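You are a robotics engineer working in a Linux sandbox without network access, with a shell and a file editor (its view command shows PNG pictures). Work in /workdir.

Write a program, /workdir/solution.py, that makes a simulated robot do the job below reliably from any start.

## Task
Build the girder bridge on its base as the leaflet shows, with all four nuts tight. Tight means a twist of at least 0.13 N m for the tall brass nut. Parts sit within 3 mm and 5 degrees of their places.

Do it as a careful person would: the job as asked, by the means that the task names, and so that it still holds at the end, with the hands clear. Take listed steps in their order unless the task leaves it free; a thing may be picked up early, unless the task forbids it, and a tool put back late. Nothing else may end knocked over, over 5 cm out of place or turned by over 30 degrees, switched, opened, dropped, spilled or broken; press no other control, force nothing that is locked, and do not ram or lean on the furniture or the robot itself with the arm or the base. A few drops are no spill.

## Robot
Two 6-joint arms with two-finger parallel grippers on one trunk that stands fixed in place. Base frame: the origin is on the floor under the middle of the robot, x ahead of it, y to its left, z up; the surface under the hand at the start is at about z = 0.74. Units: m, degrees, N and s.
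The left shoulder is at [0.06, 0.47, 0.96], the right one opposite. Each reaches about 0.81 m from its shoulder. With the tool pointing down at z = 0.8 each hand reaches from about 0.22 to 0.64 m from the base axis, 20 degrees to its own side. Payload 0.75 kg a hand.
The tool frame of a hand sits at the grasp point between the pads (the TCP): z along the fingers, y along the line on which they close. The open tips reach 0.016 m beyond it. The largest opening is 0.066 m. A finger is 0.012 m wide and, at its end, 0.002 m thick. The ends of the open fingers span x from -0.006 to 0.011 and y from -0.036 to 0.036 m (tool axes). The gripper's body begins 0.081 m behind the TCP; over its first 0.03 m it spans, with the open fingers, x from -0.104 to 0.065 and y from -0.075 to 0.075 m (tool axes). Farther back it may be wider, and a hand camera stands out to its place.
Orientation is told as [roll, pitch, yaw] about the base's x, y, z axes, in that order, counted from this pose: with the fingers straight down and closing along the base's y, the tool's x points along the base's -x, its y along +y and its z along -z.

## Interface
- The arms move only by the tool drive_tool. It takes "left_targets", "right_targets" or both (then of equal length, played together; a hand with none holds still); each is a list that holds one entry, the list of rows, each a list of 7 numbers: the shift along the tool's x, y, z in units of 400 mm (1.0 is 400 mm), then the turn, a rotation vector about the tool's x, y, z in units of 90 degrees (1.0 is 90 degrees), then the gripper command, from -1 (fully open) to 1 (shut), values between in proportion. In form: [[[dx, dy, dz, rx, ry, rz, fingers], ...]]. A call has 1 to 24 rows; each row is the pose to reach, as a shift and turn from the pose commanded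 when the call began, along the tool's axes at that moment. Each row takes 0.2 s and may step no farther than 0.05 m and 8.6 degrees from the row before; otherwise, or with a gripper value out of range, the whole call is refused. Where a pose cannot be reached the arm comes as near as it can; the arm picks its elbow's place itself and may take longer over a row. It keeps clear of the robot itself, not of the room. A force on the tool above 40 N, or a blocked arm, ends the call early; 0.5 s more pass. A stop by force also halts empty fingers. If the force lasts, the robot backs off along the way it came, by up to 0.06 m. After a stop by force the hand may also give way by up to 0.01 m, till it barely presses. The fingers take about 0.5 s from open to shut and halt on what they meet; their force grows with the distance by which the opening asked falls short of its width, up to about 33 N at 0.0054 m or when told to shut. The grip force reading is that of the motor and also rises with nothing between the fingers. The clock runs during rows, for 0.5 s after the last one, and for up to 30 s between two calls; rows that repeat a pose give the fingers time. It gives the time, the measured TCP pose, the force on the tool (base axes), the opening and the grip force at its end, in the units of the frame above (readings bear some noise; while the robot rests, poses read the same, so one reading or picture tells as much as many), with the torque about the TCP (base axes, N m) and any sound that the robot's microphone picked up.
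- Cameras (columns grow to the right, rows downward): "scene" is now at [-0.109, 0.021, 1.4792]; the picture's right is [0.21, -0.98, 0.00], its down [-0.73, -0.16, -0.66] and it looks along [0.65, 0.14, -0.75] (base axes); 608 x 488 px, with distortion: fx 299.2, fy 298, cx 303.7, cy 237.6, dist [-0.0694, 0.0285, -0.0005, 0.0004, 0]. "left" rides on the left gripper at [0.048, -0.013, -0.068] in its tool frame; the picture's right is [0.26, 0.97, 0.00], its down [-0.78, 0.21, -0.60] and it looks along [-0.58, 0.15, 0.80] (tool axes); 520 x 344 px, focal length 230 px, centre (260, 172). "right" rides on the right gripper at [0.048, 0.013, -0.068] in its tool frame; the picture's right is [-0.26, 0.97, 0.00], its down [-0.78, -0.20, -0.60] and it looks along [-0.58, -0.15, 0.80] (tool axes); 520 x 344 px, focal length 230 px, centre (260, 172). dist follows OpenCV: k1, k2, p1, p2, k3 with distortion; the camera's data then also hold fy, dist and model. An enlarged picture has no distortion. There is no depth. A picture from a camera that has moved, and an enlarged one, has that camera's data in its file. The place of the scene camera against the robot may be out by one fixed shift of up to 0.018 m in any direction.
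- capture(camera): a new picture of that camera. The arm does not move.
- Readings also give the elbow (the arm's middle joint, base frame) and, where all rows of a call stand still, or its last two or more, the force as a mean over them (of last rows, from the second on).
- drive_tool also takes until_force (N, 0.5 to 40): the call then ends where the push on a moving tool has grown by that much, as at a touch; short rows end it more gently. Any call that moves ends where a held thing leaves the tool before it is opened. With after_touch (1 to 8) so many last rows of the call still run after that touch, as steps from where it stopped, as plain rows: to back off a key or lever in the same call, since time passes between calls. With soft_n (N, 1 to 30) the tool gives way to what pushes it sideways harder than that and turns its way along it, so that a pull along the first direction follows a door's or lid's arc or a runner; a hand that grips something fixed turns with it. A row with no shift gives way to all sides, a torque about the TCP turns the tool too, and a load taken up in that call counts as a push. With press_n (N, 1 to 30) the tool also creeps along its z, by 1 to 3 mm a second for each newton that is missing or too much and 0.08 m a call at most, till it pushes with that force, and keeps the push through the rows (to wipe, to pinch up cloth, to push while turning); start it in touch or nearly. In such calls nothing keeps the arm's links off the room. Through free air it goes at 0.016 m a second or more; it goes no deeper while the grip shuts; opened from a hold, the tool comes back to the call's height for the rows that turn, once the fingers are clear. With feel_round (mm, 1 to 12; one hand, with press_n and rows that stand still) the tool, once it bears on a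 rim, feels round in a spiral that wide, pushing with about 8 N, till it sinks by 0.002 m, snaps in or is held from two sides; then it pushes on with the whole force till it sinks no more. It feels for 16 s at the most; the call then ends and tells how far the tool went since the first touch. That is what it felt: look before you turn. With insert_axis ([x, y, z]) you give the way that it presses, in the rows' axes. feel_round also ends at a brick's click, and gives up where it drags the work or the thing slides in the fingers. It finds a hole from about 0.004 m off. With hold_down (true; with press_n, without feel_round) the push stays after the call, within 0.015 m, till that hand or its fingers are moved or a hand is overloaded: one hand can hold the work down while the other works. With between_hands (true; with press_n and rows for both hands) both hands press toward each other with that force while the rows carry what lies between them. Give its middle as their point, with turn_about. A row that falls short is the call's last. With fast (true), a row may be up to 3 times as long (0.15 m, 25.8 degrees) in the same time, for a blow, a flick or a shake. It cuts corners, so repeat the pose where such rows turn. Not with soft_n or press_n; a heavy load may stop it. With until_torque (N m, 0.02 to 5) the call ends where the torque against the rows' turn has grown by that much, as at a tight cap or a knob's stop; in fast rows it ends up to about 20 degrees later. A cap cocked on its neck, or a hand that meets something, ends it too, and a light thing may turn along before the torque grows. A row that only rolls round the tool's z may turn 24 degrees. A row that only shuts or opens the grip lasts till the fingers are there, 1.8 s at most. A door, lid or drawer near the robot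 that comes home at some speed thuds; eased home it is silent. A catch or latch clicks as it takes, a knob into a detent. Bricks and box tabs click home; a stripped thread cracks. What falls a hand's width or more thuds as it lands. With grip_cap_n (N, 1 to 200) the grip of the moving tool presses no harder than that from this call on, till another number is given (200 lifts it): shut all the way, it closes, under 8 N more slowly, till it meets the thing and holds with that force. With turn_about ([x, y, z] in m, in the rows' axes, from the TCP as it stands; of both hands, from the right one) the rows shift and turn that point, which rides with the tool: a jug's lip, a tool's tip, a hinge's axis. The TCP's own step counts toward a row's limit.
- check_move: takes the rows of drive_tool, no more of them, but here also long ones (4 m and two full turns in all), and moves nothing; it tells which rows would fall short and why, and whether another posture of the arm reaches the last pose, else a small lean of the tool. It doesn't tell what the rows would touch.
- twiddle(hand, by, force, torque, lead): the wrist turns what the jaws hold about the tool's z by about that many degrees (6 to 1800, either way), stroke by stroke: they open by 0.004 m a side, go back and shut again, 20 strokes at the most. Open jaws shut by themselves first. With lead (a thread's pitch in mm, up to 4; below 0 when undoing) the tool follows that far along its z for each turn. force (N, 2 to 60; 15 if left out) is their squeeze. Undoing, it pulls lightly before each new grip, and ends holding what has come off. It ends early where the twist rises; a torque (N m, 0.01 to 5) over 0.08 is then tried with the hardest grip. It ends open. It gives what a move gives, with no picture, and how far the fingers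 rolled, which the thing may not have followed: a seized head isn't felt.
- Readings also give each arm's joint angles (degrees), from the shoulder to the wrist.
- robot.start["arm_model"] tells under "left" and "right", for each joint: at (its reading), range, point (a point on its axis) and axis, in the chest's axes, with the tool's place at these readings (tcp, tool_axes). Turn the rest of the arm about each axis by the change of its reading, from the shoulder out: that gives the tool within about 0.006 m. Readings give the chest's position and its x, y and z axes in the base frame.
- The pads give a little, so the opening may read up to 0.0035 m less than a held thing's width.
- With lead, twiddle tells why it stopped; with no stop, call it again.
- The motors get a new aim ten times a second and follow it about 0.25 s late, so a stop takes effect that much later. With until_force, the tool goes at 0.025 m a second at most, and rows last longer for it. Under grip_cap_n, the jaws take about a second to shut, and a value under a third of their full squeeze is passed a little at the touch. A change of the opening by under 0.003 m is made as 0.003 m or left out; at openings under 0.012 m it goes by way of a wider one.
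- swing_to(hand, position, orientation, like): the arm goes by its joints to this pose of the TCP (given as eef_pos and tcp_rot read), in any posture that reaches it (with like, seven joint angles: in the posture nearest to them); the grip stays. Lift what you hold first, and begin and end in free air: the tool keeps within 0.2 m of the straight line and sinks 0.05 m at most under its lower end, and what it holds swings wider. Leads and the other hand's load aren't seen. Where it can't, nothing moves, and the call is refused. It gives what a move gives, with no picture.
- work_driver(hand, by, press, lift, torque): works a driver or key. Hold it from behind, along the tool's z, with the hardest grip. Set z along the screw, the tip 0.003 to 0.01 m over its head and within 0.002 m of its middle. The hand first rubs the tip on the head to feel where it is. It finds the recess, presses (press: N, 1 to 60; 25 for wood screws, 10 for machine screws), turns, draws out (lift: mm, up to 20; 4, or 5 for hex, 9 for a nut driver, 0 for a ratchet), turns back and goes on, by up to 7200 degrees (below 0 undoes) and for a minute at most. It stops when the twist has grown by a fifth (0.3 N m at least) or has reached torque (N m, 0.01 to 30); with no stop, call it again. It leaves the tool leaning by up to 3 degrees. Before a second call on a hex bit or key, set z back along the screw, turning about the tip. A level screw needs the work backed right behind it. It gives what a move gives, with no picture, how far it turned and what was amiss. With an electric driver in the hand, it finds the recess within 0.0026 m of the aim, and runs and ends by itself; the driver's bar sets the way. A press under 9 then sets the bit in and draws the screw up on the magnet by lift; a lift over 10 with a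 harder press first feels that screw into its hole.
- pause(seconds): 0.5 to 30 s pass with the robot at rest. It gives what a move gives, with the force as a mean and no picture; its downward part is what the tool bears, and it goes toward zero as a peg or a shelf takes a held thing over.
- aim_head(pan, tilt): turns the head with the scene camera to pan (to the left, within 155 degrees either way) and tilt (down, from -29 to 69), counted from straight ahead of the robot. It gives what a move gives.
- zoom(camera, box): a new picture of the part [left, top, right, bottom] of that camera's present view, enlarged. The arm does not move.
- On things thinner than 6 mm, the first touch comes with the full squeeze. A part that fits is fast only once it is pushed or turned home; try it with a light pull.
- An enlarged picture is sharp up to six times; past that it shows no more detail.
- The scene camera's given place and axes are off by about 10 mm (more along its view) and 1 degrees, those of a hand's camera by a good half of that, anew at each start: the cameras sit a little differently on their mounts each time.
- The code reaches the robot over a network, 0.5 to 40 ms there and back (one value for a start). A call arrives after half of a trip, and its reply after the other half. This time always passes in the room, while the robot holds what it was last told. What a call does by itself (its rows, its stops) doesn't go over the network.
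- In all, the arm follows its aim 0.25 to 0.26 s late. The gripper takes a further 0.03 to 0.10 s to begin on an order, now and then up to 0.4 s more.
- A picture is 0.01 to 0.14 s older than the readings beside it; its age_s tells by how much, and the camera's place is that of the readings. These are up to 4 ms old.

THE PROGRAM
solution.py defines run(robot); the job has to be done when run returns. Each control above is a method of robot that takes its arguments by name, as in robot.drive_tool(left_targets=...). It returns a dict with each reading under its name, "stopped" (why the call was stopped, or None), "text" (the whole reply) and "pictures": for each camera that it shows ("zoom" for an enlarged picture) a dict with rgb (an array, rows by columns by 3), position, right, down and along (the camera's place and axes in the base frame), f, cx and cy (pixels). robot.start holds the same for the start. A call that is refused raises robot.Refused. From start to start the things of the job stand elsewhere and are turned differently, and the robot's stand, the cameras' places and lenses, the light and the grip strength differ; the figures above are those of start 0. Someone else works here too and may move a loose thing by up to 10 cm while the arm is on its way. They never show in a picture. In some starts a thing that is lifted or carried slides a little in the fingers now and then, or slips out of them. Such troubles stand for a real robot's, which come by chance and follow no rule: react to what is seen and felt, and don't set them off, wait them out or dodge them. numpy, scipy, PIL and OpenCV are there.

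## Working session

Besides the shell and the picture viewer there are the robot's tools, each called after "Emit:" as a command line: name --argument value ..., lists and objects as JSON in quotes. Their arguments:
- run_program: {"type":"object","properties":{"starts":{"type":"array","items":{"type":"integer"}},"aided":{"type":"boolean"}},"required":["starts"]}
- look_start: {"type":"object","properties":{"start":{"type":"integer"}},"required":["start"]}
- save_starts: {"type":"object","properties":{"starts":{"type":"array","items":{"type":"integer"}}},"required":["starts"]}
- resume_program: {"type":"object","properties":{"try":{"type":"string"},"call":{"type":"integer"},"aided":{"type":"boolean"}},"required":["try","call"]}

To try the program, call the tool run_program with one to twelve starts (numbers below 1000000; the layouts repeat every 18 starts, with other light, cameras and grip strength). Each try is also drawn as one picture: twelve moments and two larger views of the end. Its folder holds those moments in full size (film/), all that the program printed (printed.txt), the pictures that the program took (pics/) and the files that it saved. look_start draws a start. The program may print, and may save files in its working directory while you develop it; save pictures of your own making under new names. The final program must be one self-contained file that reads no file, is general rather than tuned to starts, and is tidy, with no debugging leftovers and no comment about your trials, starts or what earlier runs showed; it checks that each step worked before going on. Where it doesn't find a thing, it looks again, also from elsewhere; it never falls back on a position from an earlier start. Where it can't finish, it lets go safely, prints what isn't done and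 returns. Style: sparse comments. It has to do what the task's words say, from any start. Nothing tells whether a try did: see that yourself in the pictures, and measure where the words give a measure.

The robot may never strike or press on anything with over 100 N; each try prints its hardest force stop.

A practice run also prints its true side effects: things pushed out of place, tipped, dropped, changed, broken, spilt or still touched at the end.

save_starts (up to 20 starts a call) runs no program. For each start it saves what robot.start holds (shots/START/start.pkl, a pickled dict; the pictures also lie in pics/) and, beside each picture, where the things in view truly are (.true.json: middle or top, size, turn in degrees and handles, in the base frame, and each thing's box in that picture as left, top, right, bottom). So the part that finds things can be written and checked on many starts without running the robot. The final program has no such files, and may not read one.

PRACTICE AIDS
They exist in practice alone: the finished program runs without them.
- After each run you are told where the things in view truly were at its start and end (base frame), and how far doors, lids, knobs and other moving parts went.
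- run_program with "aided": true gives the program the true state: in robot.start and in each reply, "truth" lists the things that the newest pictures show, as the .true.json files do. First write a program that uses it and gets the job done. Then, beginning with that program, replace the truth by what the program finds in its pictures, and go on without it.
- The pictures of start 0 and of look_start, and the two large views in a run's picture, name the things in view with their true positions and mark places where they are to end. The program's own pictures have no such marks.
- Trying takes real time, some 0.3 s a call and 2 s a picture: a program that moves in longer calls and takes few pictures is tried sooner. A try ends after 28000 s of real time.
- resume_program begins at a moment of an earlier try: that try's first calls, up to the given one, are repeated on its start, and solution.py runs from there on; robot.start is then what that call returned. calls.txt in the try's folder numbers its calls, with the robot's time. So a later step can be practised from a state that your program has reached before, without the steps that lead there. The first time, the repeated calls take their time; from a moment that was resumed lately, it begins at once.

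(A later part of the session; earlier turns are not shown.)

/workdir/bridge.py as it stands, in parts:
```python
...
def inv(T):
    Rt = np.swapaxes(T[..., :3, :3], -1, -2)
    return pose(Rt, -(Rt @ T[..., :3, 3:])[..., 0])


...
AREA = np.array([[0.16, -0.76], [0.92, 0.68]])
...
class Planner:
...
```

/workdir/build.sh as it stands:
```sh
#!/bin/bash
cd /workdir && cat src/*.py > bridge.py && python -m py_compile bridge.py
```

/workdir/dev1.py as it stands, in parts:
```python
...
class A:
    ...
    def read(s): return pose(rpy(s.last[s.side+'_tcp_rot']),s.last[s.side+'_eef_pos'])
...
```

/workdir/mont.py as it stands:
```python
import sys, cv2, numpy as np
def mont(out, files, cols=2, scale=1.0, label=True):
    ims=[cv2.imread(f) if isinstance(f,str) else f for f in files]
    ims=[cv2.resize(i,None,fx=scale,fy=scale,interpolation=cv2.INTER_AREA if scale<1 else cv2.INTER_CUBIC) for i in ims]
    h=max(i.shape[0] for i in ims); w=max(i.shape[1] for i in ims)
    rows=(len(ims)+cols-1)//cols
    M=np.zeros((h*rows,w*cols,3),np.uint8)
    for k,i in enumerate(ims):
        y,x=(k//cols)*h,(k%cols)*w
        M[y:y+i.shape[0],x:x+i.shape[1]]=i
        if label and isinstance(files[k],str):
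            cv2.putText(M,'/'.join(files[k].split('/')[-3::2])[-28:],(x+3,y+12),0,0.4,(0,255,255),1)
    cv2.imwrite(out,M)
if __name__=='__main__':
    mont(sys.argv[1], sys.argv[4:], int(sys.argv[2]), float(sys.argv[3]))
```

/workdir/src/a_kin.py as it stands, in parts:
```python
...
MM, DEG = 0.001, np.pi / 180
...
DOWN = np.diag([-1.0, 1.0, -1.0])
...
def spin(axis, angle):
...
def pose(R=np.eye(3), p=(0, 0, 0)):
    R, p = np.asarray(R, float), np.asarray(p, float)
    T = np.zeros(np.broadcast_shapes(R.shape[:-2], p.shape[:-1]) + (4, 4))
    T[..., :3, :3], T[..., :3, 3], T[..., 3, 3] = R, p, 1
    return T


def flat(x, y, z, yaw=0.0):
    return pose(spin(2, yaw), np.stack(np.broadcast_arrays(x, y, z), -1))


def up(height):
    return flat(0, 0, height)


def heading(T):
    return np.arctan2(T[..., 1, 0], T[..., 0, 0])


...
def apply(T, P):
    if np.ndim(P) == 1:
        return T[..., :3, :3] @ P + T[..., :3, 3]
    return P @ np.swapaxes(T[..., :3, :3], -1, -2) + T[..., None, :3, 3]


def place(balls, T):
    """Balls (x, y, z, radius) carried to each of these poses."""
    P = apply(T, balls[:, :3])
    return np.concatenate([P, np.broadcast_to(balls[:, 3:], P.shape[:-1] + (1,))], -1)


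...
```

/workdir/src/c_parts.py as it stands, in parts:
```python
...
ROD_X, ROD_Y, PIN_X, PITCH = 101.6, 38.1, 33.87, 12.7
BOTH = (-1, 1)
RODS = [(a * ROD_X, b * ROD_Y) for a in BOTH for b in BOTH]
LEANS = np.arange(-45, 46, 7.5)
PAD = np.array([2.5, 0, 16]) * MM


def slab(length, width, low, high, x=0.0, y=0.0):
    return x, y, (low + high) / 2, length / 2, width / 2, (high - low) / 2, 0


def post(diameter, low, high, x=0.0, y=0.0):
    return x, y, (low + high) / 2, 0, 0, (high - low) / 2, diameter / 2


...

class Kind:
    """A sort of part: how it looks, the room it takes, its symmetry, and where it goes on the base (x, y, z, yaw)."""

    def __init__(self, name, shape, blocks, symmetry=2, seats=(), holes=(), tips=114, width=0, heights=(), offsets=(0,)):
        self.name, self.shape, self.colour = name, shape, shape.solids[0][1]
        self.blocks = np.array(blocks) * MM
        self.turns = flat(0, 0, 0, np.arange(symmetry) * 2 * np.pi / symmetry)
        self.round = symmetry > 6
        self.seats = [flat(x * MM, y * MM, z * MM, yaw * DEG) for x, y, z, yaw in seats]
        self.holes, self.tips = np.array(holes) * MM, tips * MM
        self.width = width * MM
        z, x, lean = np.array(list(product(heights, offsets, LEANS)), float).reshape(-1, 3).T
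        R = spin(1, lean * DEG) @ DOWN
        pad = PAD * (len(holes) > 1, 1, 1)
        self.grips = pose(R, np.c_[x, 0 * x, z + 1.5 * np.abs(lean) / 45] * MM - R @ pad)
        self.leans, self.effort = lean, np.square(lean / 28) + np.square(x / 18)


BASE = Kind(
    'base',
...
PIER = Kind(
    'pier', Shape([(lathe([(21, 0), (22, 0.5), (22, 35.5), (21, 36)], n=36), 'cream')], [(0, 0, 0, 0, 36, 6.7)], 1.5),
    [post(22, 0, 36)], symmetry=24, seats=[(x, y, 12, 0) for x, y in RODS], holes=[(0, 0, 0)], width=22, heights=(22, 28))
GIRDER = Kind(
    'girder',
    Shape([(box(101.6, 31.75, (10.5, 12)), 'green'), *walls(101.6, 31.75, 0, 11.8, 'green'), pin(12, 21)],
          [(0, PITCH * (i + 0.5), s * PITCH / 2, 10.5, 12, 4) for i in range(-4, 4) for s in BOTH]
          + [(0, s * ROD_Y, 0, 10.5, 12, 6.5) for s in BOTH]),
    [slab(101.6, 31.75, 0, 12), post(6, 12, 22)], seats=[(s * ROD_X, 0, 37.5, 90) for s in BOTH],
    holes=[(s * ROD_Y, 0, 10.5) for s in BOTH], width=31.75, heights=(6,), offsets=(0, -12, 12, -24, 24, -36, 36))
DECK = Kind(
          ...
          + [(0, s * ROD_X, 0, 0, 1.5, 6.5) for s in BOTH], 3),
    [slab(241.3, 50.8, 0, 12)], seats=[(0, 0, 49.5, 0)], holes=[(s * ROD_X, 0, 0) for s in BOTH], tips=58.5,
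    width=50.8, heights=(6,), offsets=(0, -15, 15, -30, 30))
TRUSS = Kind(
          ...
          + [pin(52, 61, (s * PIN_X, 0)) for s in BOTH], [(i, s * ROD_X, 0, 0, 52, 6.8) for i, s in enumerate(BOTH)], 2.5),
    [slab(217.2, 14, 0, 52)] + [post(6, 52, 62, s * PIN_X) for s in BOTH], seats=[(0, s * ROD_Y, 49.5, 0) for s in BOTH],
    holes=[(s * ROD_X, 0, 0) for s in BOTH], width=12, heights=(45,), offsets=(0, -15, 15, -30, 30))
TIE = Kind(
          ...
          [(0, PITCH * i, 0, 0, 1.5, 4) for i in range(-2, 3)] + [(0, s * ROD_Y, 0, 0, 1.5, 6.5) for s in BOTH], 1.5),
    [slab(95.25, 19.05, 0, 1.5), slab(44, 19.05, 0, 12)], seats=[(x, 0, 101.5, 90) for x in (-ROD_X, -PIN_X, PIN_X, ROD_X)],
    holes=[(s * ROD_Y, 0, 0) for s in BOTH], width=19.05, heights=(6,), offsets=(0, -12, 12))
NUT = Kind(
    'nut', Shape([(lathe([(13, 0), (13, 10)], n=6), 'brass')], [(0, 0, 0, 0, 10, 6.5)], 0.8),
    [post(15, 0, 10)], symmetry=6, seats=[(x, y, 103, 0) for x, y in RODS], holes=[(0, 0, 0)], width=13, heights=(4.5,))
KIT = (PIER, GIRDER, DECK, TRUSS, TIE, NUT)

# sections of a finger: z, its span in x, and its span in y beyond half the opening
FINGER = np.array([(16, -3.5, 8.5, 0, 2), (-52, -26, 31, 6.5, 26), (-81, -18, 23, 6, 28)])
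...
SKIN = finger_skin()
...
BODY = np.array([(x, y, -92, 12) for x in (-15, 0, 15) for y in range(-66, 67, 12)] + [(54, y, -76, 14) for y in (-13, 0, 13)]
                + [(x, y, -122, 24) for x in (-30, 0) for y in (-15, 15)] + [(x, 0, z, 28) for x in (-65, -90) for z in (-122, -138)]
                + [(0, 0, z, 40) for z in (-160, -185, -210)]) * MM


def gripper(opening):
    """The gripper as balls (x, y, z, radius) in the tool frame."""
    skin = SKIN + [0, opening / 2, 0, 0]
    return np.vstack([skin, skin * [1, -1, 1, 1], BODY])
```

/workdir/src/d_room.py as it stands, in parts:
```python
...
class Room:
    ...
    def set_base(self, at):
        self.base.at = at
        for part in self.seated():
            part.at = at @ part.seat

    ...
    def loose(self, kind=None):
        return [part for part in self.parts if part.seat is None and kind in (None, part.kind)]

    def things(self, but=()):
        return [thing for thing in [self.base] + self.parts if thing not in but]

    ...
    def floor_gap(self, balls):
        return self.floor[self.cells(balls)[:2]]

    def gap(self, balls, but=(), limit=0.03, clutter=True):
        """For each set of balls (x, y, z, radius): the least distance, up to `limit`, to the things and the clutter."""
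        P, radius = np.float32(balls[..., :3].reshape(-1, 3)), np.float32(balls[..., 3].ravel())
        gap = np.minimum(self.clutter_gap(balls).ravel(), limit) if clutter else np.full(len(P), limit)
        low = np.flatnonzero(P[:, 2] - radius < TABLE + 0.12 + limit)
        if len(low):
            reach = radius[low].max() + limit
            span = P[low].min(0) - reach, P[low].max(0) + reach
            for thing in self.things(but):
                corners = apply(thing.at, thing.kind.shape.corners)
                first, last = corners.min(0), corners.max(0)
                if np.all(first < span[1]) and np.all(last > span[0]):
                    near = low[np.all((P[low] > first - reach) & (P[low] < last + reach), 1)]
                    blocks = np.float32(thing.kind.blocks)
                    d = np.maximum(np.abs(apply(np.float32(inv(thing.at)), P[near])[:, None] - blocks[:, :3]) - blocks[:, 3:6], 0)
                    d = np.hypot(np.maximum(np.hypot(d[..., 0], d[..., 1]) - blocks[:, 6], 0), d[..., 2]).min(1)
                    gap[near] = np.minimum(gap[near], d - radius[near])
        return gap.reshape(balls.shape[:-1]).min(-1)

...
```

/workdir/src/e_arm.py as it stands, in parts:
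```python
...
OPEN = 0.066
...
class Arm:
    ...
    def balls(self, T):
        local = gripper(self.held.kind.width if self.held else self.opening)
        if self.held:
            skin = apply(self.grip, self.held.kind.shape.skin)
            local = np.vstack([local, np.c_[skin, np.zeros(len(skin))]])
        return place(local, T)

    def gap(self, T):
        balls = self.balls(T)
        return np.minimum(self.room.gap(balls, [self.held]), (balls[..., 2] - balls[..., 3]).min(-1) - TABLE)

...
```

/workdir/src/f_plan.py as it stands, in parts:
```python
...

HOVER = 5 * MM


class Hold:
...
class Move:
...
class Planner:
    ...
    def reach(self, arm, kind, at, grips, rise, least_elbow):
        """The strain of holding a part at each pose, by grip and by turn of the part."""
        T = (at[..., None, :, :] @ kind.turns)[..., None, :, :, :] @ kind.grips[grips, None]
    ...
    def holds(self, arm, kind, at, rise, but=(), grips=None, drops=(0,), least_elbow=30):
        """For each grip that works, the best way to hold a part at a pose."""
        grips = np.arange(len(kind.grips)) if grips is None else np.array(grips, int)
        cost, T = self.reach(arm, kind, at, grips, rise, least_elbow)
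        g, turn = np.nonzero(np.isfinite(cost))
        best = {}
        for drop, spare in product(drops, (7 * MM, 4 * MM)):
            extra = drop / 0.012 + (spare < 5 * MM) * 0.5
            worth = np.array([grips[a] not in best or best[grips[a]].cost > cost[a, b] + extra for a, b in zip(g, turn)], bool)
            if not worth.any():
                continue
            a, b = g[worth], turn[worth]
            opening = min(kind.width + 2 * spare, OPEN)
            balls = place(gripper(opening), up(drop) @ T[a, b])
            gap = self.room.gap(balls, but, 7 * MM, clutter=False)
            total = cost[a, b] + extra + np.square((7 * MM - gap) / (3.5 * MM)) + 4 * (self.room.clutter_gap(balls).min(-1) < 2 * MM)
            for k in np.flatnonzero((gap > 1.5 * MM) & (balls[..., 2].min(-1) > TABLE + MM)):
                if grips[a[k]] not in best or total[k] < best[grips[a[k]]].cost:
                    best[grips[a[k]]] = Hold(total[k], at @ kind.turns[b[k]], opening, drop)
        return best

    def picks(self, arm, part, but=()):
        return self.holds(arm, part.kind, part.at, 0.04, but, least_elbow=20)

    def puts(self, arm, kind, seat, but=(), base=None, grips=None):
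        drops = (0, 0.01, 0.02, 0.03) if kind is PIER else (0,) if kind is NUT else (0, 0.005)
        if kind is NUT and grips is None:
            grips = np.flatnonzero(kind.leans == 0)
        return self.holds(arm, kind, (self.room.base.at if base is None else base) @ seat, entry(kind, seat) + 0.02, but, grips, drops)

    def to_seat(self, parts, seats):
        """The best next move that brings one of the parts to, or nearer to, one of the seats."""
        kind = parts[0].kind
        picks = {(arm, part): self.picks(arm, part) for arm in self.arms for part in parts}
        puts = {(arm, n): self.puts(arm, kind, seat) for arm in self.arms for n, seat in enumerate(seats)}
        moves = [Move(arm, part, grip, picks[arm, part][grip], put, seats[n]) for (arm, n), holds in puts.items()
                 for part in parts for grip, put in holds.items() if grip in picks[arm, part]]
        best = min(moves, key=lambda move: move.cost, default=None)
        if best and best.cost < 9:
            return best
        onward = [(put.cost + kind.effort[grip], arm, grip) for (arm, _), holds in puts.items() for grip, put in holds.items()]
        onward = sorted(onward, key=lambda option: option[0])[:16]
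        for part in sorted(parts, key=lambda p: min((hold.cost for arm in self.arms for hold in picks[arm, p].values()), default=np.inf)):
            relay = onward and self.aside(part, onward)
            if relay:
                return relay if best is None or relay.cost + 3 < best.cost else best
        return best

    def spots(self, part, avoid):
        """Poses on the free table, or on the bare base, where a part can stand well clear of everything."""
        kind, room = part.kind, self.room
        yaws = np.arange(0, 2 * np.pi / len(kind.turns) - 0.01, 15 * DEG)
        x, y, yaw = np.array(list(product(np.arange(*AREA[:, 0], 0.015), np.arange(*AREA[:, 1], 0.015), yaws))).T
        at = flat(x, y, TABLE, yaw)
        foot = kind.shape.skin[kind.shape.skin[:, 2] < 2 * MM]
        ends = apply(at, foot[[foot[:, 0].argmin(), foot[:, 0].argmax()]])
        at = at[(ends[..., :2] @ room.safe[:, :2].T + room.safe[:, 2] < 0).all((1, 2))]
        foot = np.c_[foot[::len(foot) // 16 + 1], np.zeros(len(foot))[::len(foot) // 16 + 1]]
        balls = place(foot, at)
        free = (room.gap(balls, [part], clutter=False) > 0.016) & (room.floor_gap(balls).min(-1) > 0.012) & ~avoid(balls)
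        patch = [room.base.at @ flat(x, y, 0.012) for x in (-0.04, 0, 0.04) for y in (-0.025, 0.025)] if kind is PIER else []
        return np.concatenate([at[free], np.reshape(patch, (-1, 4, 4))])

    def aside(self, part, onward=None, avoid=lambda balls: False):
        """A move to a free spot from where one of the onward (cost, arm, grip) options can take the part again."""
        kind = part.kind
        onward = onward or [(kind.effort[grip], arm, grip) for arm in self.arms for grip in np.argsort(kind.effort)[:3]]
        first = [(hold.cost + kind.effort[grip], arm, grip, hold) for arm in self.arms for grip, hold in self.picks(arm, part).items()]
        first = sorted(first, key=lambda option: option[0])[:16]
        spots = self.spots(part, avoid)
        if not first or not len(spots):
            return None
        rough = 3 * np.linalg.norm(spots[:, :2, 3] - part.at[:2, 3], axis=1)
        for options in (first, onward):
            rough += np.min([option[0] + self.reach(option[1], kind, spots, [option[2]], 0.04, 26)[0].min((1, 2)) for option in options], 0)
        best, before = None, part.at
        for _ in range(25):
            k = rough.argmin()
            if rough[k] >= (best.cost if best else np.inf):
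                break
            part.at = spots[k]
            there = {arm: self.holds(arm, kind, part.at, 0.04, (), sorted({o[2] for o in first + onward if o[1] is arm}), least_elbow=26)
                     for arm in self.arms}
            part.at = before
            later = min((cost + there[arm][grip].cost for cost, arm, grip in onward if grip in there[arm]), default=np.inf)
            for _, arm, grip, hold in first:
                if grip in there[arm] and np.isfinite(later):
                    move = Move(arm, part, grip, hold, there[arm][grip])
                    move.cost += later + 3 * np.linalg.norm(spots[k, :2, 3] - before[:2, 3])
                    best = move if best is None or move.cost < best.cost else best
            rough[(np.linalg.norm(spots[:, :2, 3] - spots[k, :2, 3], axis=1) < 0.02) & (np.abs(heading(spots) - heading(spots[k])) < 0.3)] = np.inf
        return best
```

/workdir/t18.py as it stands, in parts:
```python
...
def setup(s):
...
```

```bash
cd /workdir && python - <<'E'
p='/workdir/src/c_parts.py'; s=open(p).read()
a=s.index("class Kind:"); b=s.index("BASE = Kind(")
s=s[:a]+'''def grips(width, heights, along=(0,), across=(0,), yaws=(0,), fetch=False):
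    """Rows of: opening, the pads' place, the yaw of the closing line from the part's y, the lean about it, only to fetch."""
    return [(width, x, y, z + 1.5 * abs(lean) / 45, yaw, lean, fetch)
            for z, x, y, yaw, lean in product(heights, along, across, yaws, np.arange(-45, 46, 7.5))]


class Kind:
    """A sort of part: how it looks, the room it takes, its symmetry, how it is held, and its seats (x, y, z, yaw) on the base."""

    def __init__(self, name, shape, blocks, symmetry=2, holds=(), seats=(), holes=(), tips=114):
        self.name, self.shape, self.colour = name, shape, shape.solids[0][1]
        self.blocks = np.array(blocks) * MM
        self.turns = flat(0, 0, 0, np.arange(symmetry) * 2 * np.pi / symmetry)
        self.round = symmetry > 6
        self.seats = [flat(x * MM, y * MM, z * MM, yaw * DEG) for x, y, z, yaw in seats]
        self.holes, self.tips = np.array(holes) * MM, tips * MM
        width, x, y, z, yaw, self.leans, fetch = np.array(holds, float).reshape(-1, 7).T
        R = spin(2, yaw * DEG) @ spin(1, self.leans * DEG) @ DOWN
        self.grips = pose(R, np.c_[x, y, z] * MM - R @ (PAD * (len(holes) > 1, 1, 1)))
        self.widths, self.firm = width * MM, fetch == 0
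        self.effort = np.square(self.leans / 28) + np.square(x / 18) + 4 * fetch


'''+s[b:]
s=s.replace("LEANS = np.arange(-45, 46, 7.5)\n","")
s=s.replace("symmetry=24, seats=[(x, y, 12, 0) for x, y in RODS], holes=[(0, 0, 0)], width=22, heights=(22, 28))","24, grips(22, (22, 28)), [(x, y, 12, 0) for x, y in RODS], [(0, 0, 0)])")
s=s.replace("""post(6, 12, 22)], seats=[(s * ROD_X, 0, 37.5, 90) for s in BOTH],
    holes=[(s * ROD_Y, 0, 10.5) for s in BOTH], width=31.75, heights=(6,), offsets=(0, -12, 12, -24, 24, -36, 36))""",
"""post(6, 12, 22)], 2,
    grips(31.75, (6,), range(-36, 37, 12)) + grips(6, (15.5,), yaws=range(0, 180, 30), fetch=True),
    [(s * ROD_X, 0, 37.5, 90) for s in BOTH], [(s * ROD_Y, 0, 10.5) for s in BOTH])""")
s=s.replace("""seats=[(0, 0, 49.5, 0)], holes=[(s * ROD_X, 0, 0) for s in BOTH], tips=58.5,
    width=50.8, heights=(6,), offsets=(0, -15, 15, -30, 30))""","""2, grips(50.8, (6,), range(-30, 31, 15)), [(0, 0, 49.5, 0)], [(s * ROD_X, 0, 0) for s in BOTH], 58.5)""")
s=s.replace("""seats=[(0, s * ROD_Y, 49.5, 0) for s in BOTH],
    holes=[(s * ROD_X, 0, 0) for s in BOTH], width=12, heights=(45,), offsets=(0, -15, 15, -30, 30))""","""2, grips(12, (45,), range(-30, 31, 15)),
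    [(0, s * ROD_Y, 49.5, 0) for s in BOTH], [(s * ROD_X, 0, 0) for s in BOTH])""")
s=s.replace("""seats=[(x, 0, 101.5, 90) for x in (-ROD_X, -PIN_X, PIN_X, ROD_X)],
    holes=[(s * ROD_Y, 0, 0) for s in BOTH], width=19.05, heights=(6,), offsets=(0, -12, 12))""","""2,
    grips(19.05, (6,), (-12, 0, 12)) + grips(44, (6.5,), across=(-8.8, 8.8), yaws=(90,), fetch=True),
    [(x, 0, 101.5, 90) for x in (-ROD_X, -PIN_X, PIN_X, ROD_X)], [(s * ROD_Y, 0, 0) for s in BOTH])""")
s=s.replace("symmetry=6, seats=[(x, y, 103, 0) for x, y in RODS], holes=[(0, 0, 0)], width=13, heights=(4.5,))","6, grips(13, (4.5,)), [(x, y, 103, 0) for x, y in RODS], [(0, 0, 0)])")
a=s.index("def gripper(opening)")
s=s[:a]+'''def gripper(opening):
    """The gripper as balls (x, y, z, radius) in the tool frame, for each opening."""
    return HAND_BALLS + np.asarray(opening)[..., None, None] / 2 * SLIDES


'''
s=s.replace('''for z in (-160, -185, -210)]) * MM
''','''for z in (-160, -185, -210)]) * MM
HAND_BALLS = np.vstack([SKIN, SKIN * [1, -1, 1, 1], BODY])
SLIDES = np.outer(np.repeat([1, -1, 0], [len(SKIN), len(SKIN), len(BODY)]), [0, 1, 0, 0])
''')
open(p,'w').write(s)
p='/workdir/src/a_kin.py'; s=open(p).read()
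s=s.replace("apply(T, balls[:, :3])","apply(T, balls[..., :3])").replace("balls[:, 3:]","balls[..., 3:]")
open(p,'w').write(s)
p='/workdir/src/e_arm.py'; s=open(p).read()
s=s.replace("gripper(self.held.kind.width if self.held else self.opening)","gripper(self.width() if self.held else self.opening)")
open(p,'w').write(s)
p='/workdir/src/f_plan.py'; s=open(p).read()
s=s.replace("opening = min(kind.width + 2 * spare, OPEN)","opening = np.minimum(kind.widths[grips[a]] + 2 * spare, OPEN)").replace("at @ kind.turns[b[k]], opening, drop)","at @ kind.turns[b[k]], opening[k], drop)")
s=s.replace("""        if kind is NUT and grips is None:
            grips = np.flatnonzero(kind.leans == 0)
""","""        if grips is None:
            grips = np.flatnonzero(kind.leans == 0 if kind is NUT else kind.firm)
""")
a=s.index("        foot = kind.shape.skin[kind.shape"); b=s.index("    def aside(")
s=s[:a]+'''        foot = kind.shape.skin[kind.shape.skin[:, 2] < 2 * MM]
        ends = apply(at, foot[[foot[:, 0].argmin(), foot[:, 0].argmax()]])
        at = at[(ends[..., :2] @ room.safe[:, :2].T + room.safe[:, 2] < 0).all((1, 2))]
        foot = np.c_[foot, np.zeros(len(foot))][::len(foot) // 16 + 1]
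        balls = place(foot, at)
        at = at[(room.gap(balls, [part], clutter=False) > 0.016) & (room.floor_gap(balls).min(-1) > 0.012) & ~avoid(balls)]
        if kind in (PIER, GIRDER):
            x, y, yaw = np.array(list(product((-0.04, -0.02, 0, 0.02, 0.04), (-0.03, -0.015, 0, 0.015, 0.03), yaws))).T
            on_base = flat(x, y, 0.012, yaw)
            on_base = room.base.at @ on_base[np.abs(place(foot, on_base)[..., 1]).max(1) < 0.055]
            at = np.concatenate([at, on_base[room.gap(place(foot, up(0.02) @ on_base), [part], clutter=False) > 0.016]])
        return at

'''+s[b:]
open(p,'w').write(s)
E
./build.sh; python t18.py 3 7 9 12 14 15 16 | grep -v "pier.*SEAT"
```

```text
== 3 [ 0.515 -0.297] [5, 282]
  none pier [9, 0] [0, 26]
   girder r lean -15 x0 c 0.3=0.0+0.0 drop 0 [ 0.558 -0.1  ]->[ 0.519 -0.398  0.778] SEAT 0.2
   girder l lean 38 x-12 c 7.3=0.5+3.0 drop 0 [0.595 0.056]->[ 0.28 -0.1   0.74]  0.8
   girder r lean 0 x0 c 0.6=0.5+0.0 drop 0 [ 0.28 -0.1 ]->[ 0.511 -0.195  0.777] SEAT 0.4
   deck r lean 0 x0 c 2.6=2.4+0.1 drop 0 [ 0.407 -0.276]->[ 0.515 -0.297  0.79 ] SEAT 0.1
== 7 [ 0.563 -0.077] [70, 175]
  none girder [4, 26, 0, 0] [31, 0, 2, 79]
   deck r lean 22 x15 c 1.9=0.2+0.4 drop 0 [ 0.449 -0.171]->[ 0.563 -0.077  0.79 ] SEAT 0.1
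== 9 [ 0.515 -0.071] [100, 201]
   pier l lean -22 x-2 c 1.9=0.3+0.1 drop 0 [0.385 0.202]->[ 0.485 -0.031  0.752]  1.4
   pier l lean -22 x-2 c 1.3=0.0+0.1 drop 0 [0.579 0.095]->[ 0.485 -0.031  0.752]  1.1
   girder l lean -22 x0 c 1.1=0.2+0.2 drop 0 [0.449 0.104]->[0.514 0.031 0.777] SEAT 0.4
  none girder [133, 0] [0, 79]
   deck r lean -8 x-15 c 1.3=0.5+0.1 drop 0 [ 0.405 -0.079]->[ 0.515 -0.071  0.79 ] SEAT 0.1
== 12 [ 0.572 -0.075] [65, 164]
   pier l lean -22 x-2 c 4.0=0.5+0.9 drop 0 [0.339 0.302]->[ 0.34 -0.13  0.74]  1.4
   pier l lean -22 x-2 c 4.6=0.2+0.9 drop 0 [0.465 0.217]->[ 0.34 -0.13  0.74]  1.3
   girder l lean -38 x0 c 2.7=0.3+0.6 drop 0 [0.609 0.124]->[0.571 0.027 0.777] SEAT 0.2
  none girder [133, 0] [0, 81]
   deck r lean -30 x-15 c 3.6=1.5+0.2 drop 0 [ 0.447 -0.035]->[ 0.572 -0.075  0.79 ] SEAT 0.1
== 14 [0.57  0.042] [128, 79]
   pier l lean 0 x-2 c 3.1=0.0+0.0 drop 0 [0.545 0.338]->[0.28  0.215 0.74 ]  1.1
   girder l lean 8 x0 c 2.0=1.3+0.6 drop 0 [0.341 0.191]->[0.563 0.143 0.777] SEAT 0.5
  none girder [133, 0] [0, 42]
   deck l lean -30 x-15 c 2.6=0.3+0.4 drop 0 [0.429 0.026]->[0.57  0.042 0.789] SEAT 0.1
== 15 [ 0.526 -0.234] [16, 267]
  none pier [26, 26, 0, 0] [0, 0, 26, 26]
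   girder r lean -8 x0 c 0.3=0.2+0.0 drop 0 [ 0.431 -0.005]->[ 0.527 -0.335  0.777] SEAT 0.3
   girder r lean -30 x-12 c 2.0=0.2+0.2 drop 0 [ 0.597 -0.012]->[ 0.525 -0.132  0.778] SEAT 0.1
   deck r lean 0 x0 c 0.4=0.3+0.1 drop 0 [ 0.417 -0.199]->[ 0.526 -0.234  0.79 ] SEAT 0.1
== 16 [0.57  0.032] [133, 90]
   pier l lean -15 x-2 c 3.6=0.2+0.0 drop 0 [0.455 0.423]->[0.539 0.051 0.752]  0.9
   girder l lean -15 x0 c 0.4=0.0+0.1 drop 0 [0.587 0.253]->[0.568 0.133 0.777] SEAT 0.2
  none girder [0, 0] [0, 48]
   deck l lean 38 x0 c 3.2=0.4+1.0 drop 0 [0.447 0.11 ]->[0.57  0.032 0.79 ] SEAT 0.1
```

```bash
cd /workdir && python - <<'E'
p='/workdir/src/f_plan.py'; s=open(p).read()
a=s.index("        if best and best.cost < 9:"); b=s.index("    def spots(")
s=s[:a]+'''        if best and best.cost < 7:
            return best
        onward = self.table(kind, [(arm, holds) for (arm, _), holds in puts.items()])
        for part in sorted(parts, key=lambda p: self.table(kind, [(arm, picks[arm, p]) for arm in self.arms]).min()):
            relay = self.aside(part, onward)
            if relay:
                return relay if best is None or relay.cost + RELAY < best.cost else best
        return best

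    def table(self, kind, found):
        """The least cost by arm and grip, from (arm, holds) pairs."""
        cost = np.full((len(self.arms), len(kind.grips)), np.inf)
        for arm, holds in found:
            for grip, hold in holds.items():
                cost[self.arms.index(arm), grip] = min(cost[self.arms.index(arm), grip], hold.cost)
        return cost

'''+s[b:]
a=s.index("    def aside(")
s=s[:a]+'''    def aside(self, part, onward=None, avoid=lambda balls: False):
        """A move to a free spot from where the part gets on best, given the cost of its last move by arm and grip."""
        kind, before = part.kind, part.at
        picks = [self.picks(arm, part) for arm in self.arms]
        first = self.table(kind, zip(self.arms, picks)) + kind.effort
        last = kind.effort + (np.zeros_like(first) if onward is None else onward)
        spots = self.spots(part, avoid)
        if not (np.isfinite(first).any() and np.isfinite(last).any() and len(spots)):
            return None
        grips = set()
        for style, cost in product(np.unique(kind.styles), (*first, *last, kind.effort)):
            alike = np.flatnonzero(kind.styles == style)
            grips.add(alike[(cost[alike] + 1e-3 * kind.effort[alike]).clip(0, 1e3).argmin()])
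        grips = sorted(grips)
        first, last = first[:, grips], last[:, grips]
        there = np.array([[self.reach(arm, kind, spots, [grip], 0.04, 24)[0].min((1, 2)) for grip in grips] for arm in self.arms])
        way = 3 * np.linalg.norm(spots[:, :2, 3] - before[:2, 3], axis=1)
        checked = {}
        for _ in range(60):
            rest = (there + last[..., None]).min((0, 1))
            hop = (there + rest).min(2) + kind.effort[grips] + 2 * RELAY
            total = first[..., None] + there + way + np.minimum(rest, (there + hop[..., None]).min((0, 1)))
            a, g, k = np.unravel_index(total.argmin(), total.shape)
            if not np.isfinite(total[a, g, k]):
                return None
            if k in checked:
                move = Move(self.arms[a], part, grips[g], picks[a][grips[g]], checked[k][a][grips[g]])
                move.cost = total[a, g, k]
                return move
            part.at = spots[k]
            checked[k] = [self.holds(arm, kind, part.at, 0.04, (), grips, least_elbow=24) for arm in self.arms]
            part.at = before
            there[..., k] = self.table(kind, zip(self.arms, checked[k]))[:, grips]
            near = np.linalg.norm(spots[:, :2, 3] - spots[k, :2, 3], axis=1) < 0.025
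            near[list(checked)] = False
            way[near] += 0.3
        return None


'''
s=s.replace("HOVER = 5 * MM\n","HOVER = 5 * MM\nRELAY = 3\n")
s=s.replace("yaws = np.arange(0, 2 * np.pi / len(kind.turns) - 0.01, 15 * DEG)","yaws = np.arange(0, 2 * np.pi / len(kind.turns) - 0.01, 22.5 * DEG)").replace("0.015), np.arange(*AREA[:, 1], 0.015)","0.015), np.arange(*AREA[:, 1], 0.02)")
open(p,'w').write(s)
p='/workdir/src/c_parts.py'; s=open(p).read()
s=s.replace("self.widths, self.firm = width * MM, fetch == 0","self.widths, self.firm, self.styles = width * MM, fetch == 0, self.leans + 100 * yaw + 1e5 * fetch")
s=s.replace("for z, x, y, yaw, lean in product(heights, along, across, yaws, np.arange(-45, 46, 7.5))]","for z, x, y, yaw, lean in product(heights, along, across, yaws, np.arange(-45, 46, 15 if fetch else 7.5))]")
open(p,'w').write(s)
E
./build.sh; python t18.py 3 7 9 12 14 15 16 | grep -v "pier.*SEAT"
```

```text
== 3 [ 0.515 -0.297] [5, 282]
  none pier [9, 0] [0, 26]
   girder r lean -15 x0 c 0.3=0.0+0.0 drop 0 [ 0.558 -0.1  ]->[ 0.519 -0.398  0.778] SEAT 0.2
   girder l lean 45 x-12 c 8.9=0.5+3.8 drop 0 [0.595 0.056]->[ 0.28 -0.1   0.74]  3.5
   girder r lean 0 x0 c 0.6=0.5+0.0 drop 0 [ 0.28 -0.1 ]->[ 0.511 -0.195  0.777] SEAT 0.3
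   deck r lean 0 x0 c 2.6=2.4+0.1 drop 0 [ 0.407 -0.276]->[ 0.515 -0.297  0.79 ] SEAT 0.1
== 7 [ 0.563 -0.077] [70, 175]
  none girder [0, 9, 0, 0] [31, 0, 2, 79]
   deck r lean 22 x15 c 1.9=0.2+0.4 drop 0 [ 0.449 -0.171]->[ 0.563 -0.077  0.79 ] SEAT 0.1
== 9 [ 0.515 -0.071] [100, 201]
   pier l lean -22 x-2 c 1.9=0.3+0.1 drop 0 [0.385 0.202]->[ 0.485 -0.031  0.752]  1.5
   pier l lean -22 x-2 c 1.3=0.0+0.1 drop 0 [0.579 0.095]->[ 0.485 -0.031  0.752]  1.1
   girder l lean -22 x0 c 1.1=0.2+0.2 drop 0 [0.449 0.104]->[0.514 0.031 0.777] SEAT 0.3
   girder l lean -45 x0 c 8.7=0.6+1.6 drop 0 [0.465 0.278]->[ 0.516 -0.091  0.752]  4.9
   girder r lean 8 x0 c 1.0=0.9+0.0 drop 0 [ 0.516 -0.091]->[ 0.517 -0.173  0.778] SEAT 0.1
   deck r lean -8 x-15 c 1.3=0.5+0.1 drop 0 [ 0.405 -0.079]->[ 0.515 -0.071  0.79 ] SEAT 0.1
== 12 [ 0.572 -0.075] [65, 164]
   pier l lean -22 x-2 c 3.7=0.5+0.7 drop 0 [0.339 0.302]->[ 0.34 -0.12  0.74]  2.9
   pier l lean 38 x-2 c 4.2=0.1+0.9 drop 0 [0.465 0.217]->[ 0.542 -0.035  0.752]  3.2
   girder l lean -38 x0 c 2.7=0.3+0.6 drop 0 [0.609 0.124]->[0.571 0.027 0.777] SEAT 0.2
  none girder [109, 0] [0, 81]
   deck r lean -30 x-15 c 3.6=1.5+0.2 drop 0 [ 0.447 -0.035]->[ 0.572 -0.075  0.79 ] SEAT 0.1
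== 14 [0.57  0.042] [128, 79]
   pier l lean -15 x-2 c 3.3=0.0+0.0 drop 0 [0.545 0.338]->[0.539 0.059 0.752]  1.2
   girder l lean 8 x0 c 2.0=1.3+0.6 drop 0 [0.341 0.191]->[0.563 0.143 0.777] SEAT 0.4
   girder l lean -15 x0 c 13.8=1.8+2.0 drop 0 [0.496 0.239]->[0.554 0.061 0.752]  2.1
   girder r lean -45 x0 c 5.1=2.2+0.4 drop 0 [0.554 0.061]->[ 0.577 -0.06   0.778] SEAT 0.0
   deck l lean -30 x-15 c 2.6=0.3+0.4 drop 0 [0.429 0.026]->[0.57  0.042 0.789] SEAT 0.1
== 15 [ 0.526 -0.234] [16, 267]
  none pier [26, 26, 0, 0] [0, 0, 26, 26]
   girder r lean -8 x0 c 0.3=0.2+0.0 drop 0 [ 0.431 -0.005]->[ 0.527 -0.335  0.777] SEAT 0.2
   girder r lean -30 x-12 c 2.0=0.2+0.2 drop 0 [ 0.597 -0.012]->[ 0.525 -0.132  0.778] SEAT 0.1
   deck r lean 0 x0 c 0.4=0.3+0.1 drop 0 [ 0.417 -0.199]->[ 0.526 -0.234  0.79 ] SEAT 0.1
== 16 [0.57  0.032] [133, 90]
   pier l lean -15 x-2 c 3.6=0.2+0.0 drop 0 [0.455 0.423]->[0.539 0.051 0.752]  1.1
   girder l lean -15 x0 c 0.4=0.0+0.1 drop 0 [0.587 0.253]->[0.568 0.133 0.777] SEAT 0.1
  none girder [0, 0] [0, 48]
   deck l lean 38 x0 c 3.2=0.4+1.0 drop 0 [0.447 0.11 ]->[0.57  0.032 0.79 ] SEAT 0.1
```

```bash
cd /workdir && cat > t19.py <<'E'
from t18 import *
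from mont import mont
ims=[]
for s,k in ((15,PIER),(3,PIER),(7,GIRDER),(12,GIRDER),(16,GIRDER)):
    room,arms=setup(s); P=Planner(room,arms)
    if k is GIRDER:
        for p,st in zip(room.loose(PIER),PIER.seats): p.seat=st
        room.set_base(room.base.at)
    part=max(room.loose(k),key=lambda p:p.at[0,3]); sp=P.spots(part,lambda b:np.False_)
    im=np.full((500,640,3),60,np.uint8); px=lambda p:np.int32(np.stack([(0.5-p[...,1])*640,(0.9-p[...,0])*640],-1))
    for p in room.things(): cv2.polylines(im,[cv2.convexHull(px(apply(p.at,p.kind.shape.corners)))],True,(0,255,255))
    c=[P.reach(a,k,sp,np.arange(len(k.grips)),.04,24)[0].min((1,2)) for a in arms]
    for T,l,r in sorted(zip(sp,*c),key=lambda v:np.isfinite(v[1])*1+np.isfinite(v[2])): cv2.circle(im,tuple(map(int,px(T[:3,3]))),3,(255*int(np.isfinite(l)),100,255*int(np.isfinite(r))),-1)
    print(s,len(sp),part.at[:2,3],heading(part.at)/DEG,[(k.leans[g],round(h.cost,1)) for g,h in P.picks(arms[0],part).items()][:12]); ims.append(im)
mont('v/a.png',ims,3,.85)
E
python t19.py
```

```text
15 217 [0.585 0.236] -0.6429940386907389 [(np.float64(-45.0), np.float64(0.5)), (np.float64(-37.5), np.float64(0.4)), (np.float64(-30.0), np.float64(0.2)), (np.float64(-22.5), np.float64(0.0)), (np.float64(-15.0), np.float64(0.0)), (np.float64(-7.5), np.float64(0.0)), (np.float64(0.0), np.float64(0.0)), (np.float64(7.5), np.float64(0.2)), (np.float64(15.0), np.float64(0.2)), (np.float64(22.5), np.float64(0.2)), (np.float64(30.0), np.float64(0.2)), (np.float64(37.5), np.float64(0.3))]
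3 165 [0.676 0.134] -1.4944991431336339 [(np.float64(-45.0), np.float64(0.3)), (np.float64(-37.5), np.float64(0.0)), (np.float64(37.5), np.float64(0.6)), (np.float64(45.0), np.float64(0.5)), (np.float64(-45.0), np.float64(0.3)), (np.float64(-37.5), np.float64(0.0)), (np.float64(-30.0), np.float64(0.9)), (np.float64(37.5), np.float64(0.6)), (np.float64(45.0), np.float64(0.5))]
7 305 [0.698 0.315] 89.14883848637182 []
12 635 [0.609 0.124] 2.4168363456564337 [(np.float64(-37.5), np.float64(0.3)), (np.float64(-30.0), np.float64(0.2)), (np.float64(-22.5), np.float64(0.1)), (np.float64(-15.0), np.float64(0.1)), (np.float64(37.5), np.float64(0.5)), (np.float64(-45.0), np.float64(0.7)), (np.float64(-37.5), np.float64(0.3)), (np.float64(-30.0), np.float64(0.2)), (np.float64(-22.5), np.float64(0.1)), (np.float64(-15.0), np.float64(0.2)), (np.float64(30.0), np.float64(0.5)), (np.float64(37.5), np.float64(0.5))]
16 244 [0.746 0.321] 54.951045242090075 []
```

View /workdir/v/a.png

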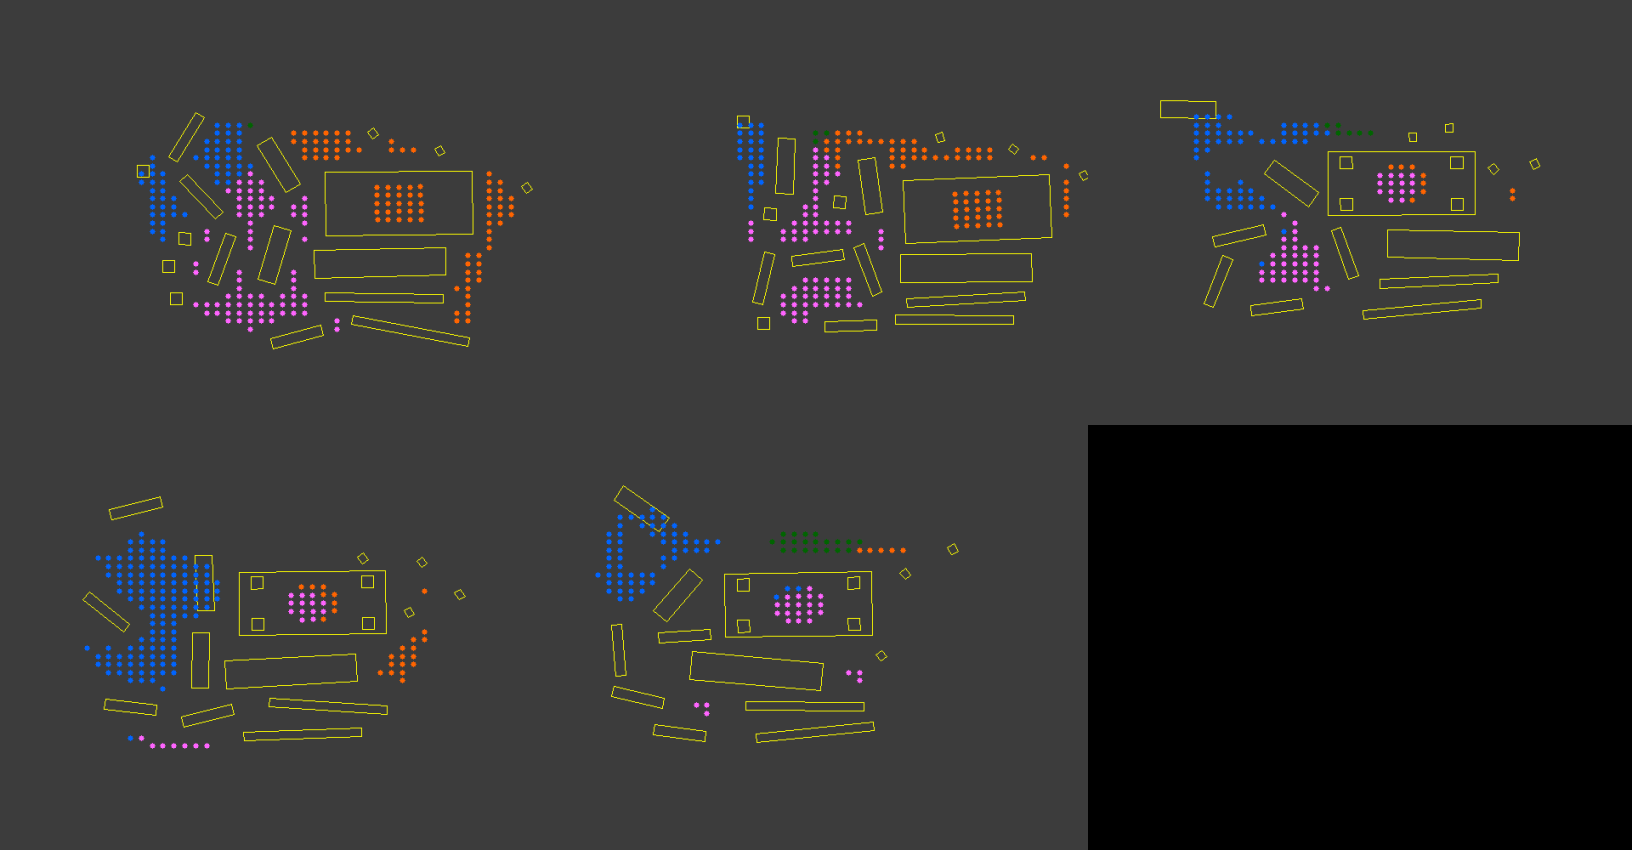

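```bash
cd /workdir && python - <<'E'
p='/workdir/src/f_plan.py'; s=open(p).read()
a=s.index("        checked = {}"); b=s.index("        return None\n\n\n",s.index("way[near] += 0.3"))
s=s[:a]+'''        checked, doubt = {}, np.zeros(len(spots))
        for _ in range(80):
            rest = (there + last[..., None]).min((0, 1))
            hop = (there + doubt + rest).min(2) + kind.effort[grips] + 2 * RELAY
            total = first[..., None] + there + way + doubt + np.minimum(rest, (there + hop[..., None]).min((0, 1)))
            a, g, k = np.unravel_index(total.argmin(), total.shape)
            if not np.isfinite(total[a, g, k]):
                break
            if k in checked:
                move = Move(self.arms[a], part, grips[g], picks[a][grips[g]], checked[k][a][grips[g]])
                move.cost = total[a, g, k]
                return move
            checked[k] = [self.holds(arm, kind, spots[k], 0.04, [part], grips, least_elbow=24) for arm in self.arms]
            there[..., k] = self.table(kind, zip(self.arms, checked[k]))[:, grips]
            doubt += 0.15 + 0.3 * (np.linalg.norm(spots[:, :2, 3] - spots[k, :2, 3], axis=1) < 0.025)
            doubt[list(checked)] = 0
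'''+s[b:]
s=s.replace("        kind, before = part.kind, part.at\n","        kind = part.kind\n").replace("before[:2, 3]","part.at[:2, 3]")
s=s.replace("self.holds(arm, part.kind, part.at, 0.04, but, least_elbow=20)","self.holds(arm, part.kind, part.at, 0.04, [part, *but], least_elbow=20)")
s=s.replace("""        g, turn = np.nonzero(np.isfinite(cost))""","""        g, turn = np.nonzero(np.isfinite(cost + kind.effort[grips, None]))""")
open(p,'w').write(s)
p='/workdir/src/d_room.py'; s=open(p).read()
a=s.index("                    blocks = np.float32(thing.kind.blocks)"); b=s.index("        return gap.reshape")
s=s[:a]+"                    gap[near] = np.minimum(gap[near], thing.kind.distance(apply(np.float32(inv(thing.at)), P[near])) - radius[near])\n"+s[b:]
open(p,'w').write(s)
p='/workdir/src/c_parts.py'; s=open(p).read()
s=s.replace("self.blocks = np.array(blocks) * MM","self.blocks = np.float32(blocks) * np.float32(MM)")
s=s.replace("""+ 4 * fetch

""","""+ 4 * fetch
        body = place(BODY, self.grips)
        self.effort[(self.distance(body[..., :3]) - body[..., 3]).min(1) < 4 * MM] = np.inf

    def distance(self, P):
        d = np.maximum(np.abs(P[..., None, :] - self.blocks[:, :3]) - self.blocks[:, 3:6], 0)
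        return np.hypot(np.maximum(np.hypot(d[..., 0], d[..., 1]) - self.blocks[:, 6], 0), d[..., 2]).min(-1)

""")
# gripper section first
a=s.index("# sections of a finger"); g=s[a:]; s=s[:a].rstrip()+"\n\n\n"
b=s.index("def slab(")
s=s[:b].rstrip()+"\n"+g+s[b:]
open(p,'w').write(s)
E
./build.sh; python t18.py 3 7 9 12 14 15 16 | grep -v "pier.*SEAT"
```

```text
== 3 [ 0.515 -0.297] [5, 282]
  none pier [9, 0] [0, 26]
   girder r lean -15 x0 c 0.3=0.0+0.0 drop 0 [ 0.558 -0.1  ]->[ 0.519 -0.398  0.778] SEAT 0.1
   girder l lean -30 x0 c 7.0=0.0+0.2 drop 0 [0.595 0.056]->[ 0.28 -0.1   0.74]  1.8
   girder r lean 0 x0 c 0.6=0.5+0.0 drop 0 [ 0.28 -0.1 ]->[ 0.511 -0.195  0.777] SEAT 0.2
   deck r lean 0 x0 c 2.6=2.4+0.1 drop 0 [ 0.407 -0.276]->[ 0.515 -0.297  0.79 ] SEAT 0.1
== 7 [ 0.563 -0.077] [70, 175]
   girder l lean 45 x0 c 9.3=0.6+0.8 drop 0 [0.563 0.126]->[ 0.533 -0.077  0.752]  2.4
   girder r lean -15 x0 c 0.8=0.4+0.0 drop 0 [ 0.533 -0.077]->[ 0.563 -0.178  0.777] SEAT 0.1
   girder l lean 45 x0 c 28.6=2.3+0.6 drop 0 [0.698 0.315]->[ 0.548 -0.037  0.752]  5.7
   girder r lean -22 x0 c 10.5=0.6+0.7 drop 0 [ 0.548 -0.037]->[ 0.533 -0.057  0.752]  3.1
   girder l lean -45 x-36 c 8.5=1.5+0.4 drop 0 [ 0.533 -0.057]->[0.562 0.025 0.778] SEAT 3.4
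   deck r lean 22 x15 c 1.9=0.2+0.4 drop 0 [ 0.449 -0.171]->[ 0.563 -0.077  0.79 ] SEAT 0.1
== 9 [ 0.515 -0.071] [100, 201]
   pier l lean -22 x-2 c 1.9=0.3+0.1 drop 0 [0.385 0.202]->[ 0.485 -0.031  0.752]  1.4
   pier l lean -22 x-2 c 1.3=0.0+0.1 drop 0 [0.579 0.095]->[ 0.485 -0.031  0.752]  1.1
   girder l lean -22 x0 c 1.1=0.2+0.2 drop 0 [0.449 0.104]->[0.514 0.031 0.777] SEAT 0.2
   girder l lean -30 x0 c 7.0=0.6+0.0 drop 0 [0.465 0.278]->[ 0.485 -0.071  0.752]  2.9
   girder r lean 0 x0 c 0.2=0.2+0.0 drop 0 [ 0.485 -0.071]->[ 0.517 -0.173  0.778] SEAT 0.2
   deck r lean -15 x0 c 1.0=0.6+0.1 drop 0 [ 0.405 -0.079]->[ 0.515 -0.071  0.79 ] SEAT 0.1
== 12 [ 0.572 -0.075] [65, 164]
   pier l lean -22 x-2 c 3.7=0.5+0.7 drop 0 [0.339 0.302]->[ 0.34 -0.12  0.74]  2.1
   pier l lean 38 x-2 c 4.2=0.1+0.9 drop 0 [0.465 0.217]->[ 0.542 -0.035  0.752]  2.2
   girder l lean -38 x0 c 2.7=0.3+0.6 drop 0 [0.609 0.124]->[0.571 0.027 0.777] SEAT 0.1
   girder r lean -45 x0 c 10.3=0.4+1.4 drop 0 [0.467 0.132]->[ 0.572 -0.055  0.752]  3.7
   girder r lean -22 x0 c 1.3=0.5+0.1 drop 0 [ 0.572 -0.055]->[ 0.573 -0.177  0.778] SEAT 0.1
   deck r lean -30 x-15 c 3.2=1.2+0.2 drop 0 [ 0.447 -0.035]->[ 0.572 -0.075  0.79 ] SEAT 0.1
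== 14 [0.57  0.042] [128, 79]
   pier l lean -15 x-2 c 3.3=0.0+0.0 drop 0 [0.545 0.338]->[0.539 0.059 0.752]  1.2
   girder l lean 8 x0 c 1.2=0.5+0.6 drop 0 [0.341 0.191]->[0.563 0.143 0.777] SEAT 0.3
   girder l lean -15 x0 c 10.4=0.1+0.3 drop 0 [0.496 0.239]->[0.554 0.061 0.752]  2.0
   girder r lean -45 x0 c 5.1=2.2+0.4 drop 0 [0.554 0.061]->[ 0.577 -0.06   0.778] SEAT 0.0
   deck l lean -30 x-15 c 2.6=0.3+0.4 drop 0 [0.429 0.026]->[0.57  0.042 0.789] SEAT 0.0
== 15 [ 0.526 -0.234] [16, 267]
  none pier [26, 26, 0, 0] [0, 0, 26, 26]
   girder r lean -8 x0 c 0.3=0.2+0.0 drop 0 [ 0.431 -0.005]->[ 0.527 -0.335  0.777] SEAT 0.2
   girder r lean -30 x-12 c 2.0=0.2+0.2 drop 0 [ 0.597 -0.012]->[ 0.525 -0.132  0.778] SEAT 0.1
   deck r lean 0 x0 c 0.4=0.3+0.1 drop 0 [ 0.417 -0.199]->[ 0.526 -0.234  0.79 ] SEAT 0.1
== 16 [0.57  0.032] [133, 90]
   pier l lean -15 x-2 c 3.6=0.2+0.0 drop 0 [0.455 0.423]->[0.539 0.051 0.752]  1.0
   girder l lean -15 x0 c 0.4=0.0+0.1 drop 0 [0.587 0.253]->[0.568 0.133 0.777] SEAT 0.1
   girder l lean -45 x0 c 12.1=1.1+0.4 drop 0 [0.746 0.321]->[0.57  0.032 0.752]  2.4
   girder r lean -38 x0 c 3.0=1.0+0.2 drop 0 [0.57  0.032]->[ 0.571 -0.07   0.778] SEAT 0.0
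   deck l lean 38 x0 c 3.2=0.4+1.0 drop 0 [0.447 0.11 ]->[0.57  0.032 0.79 ] SEAT 0.1
```

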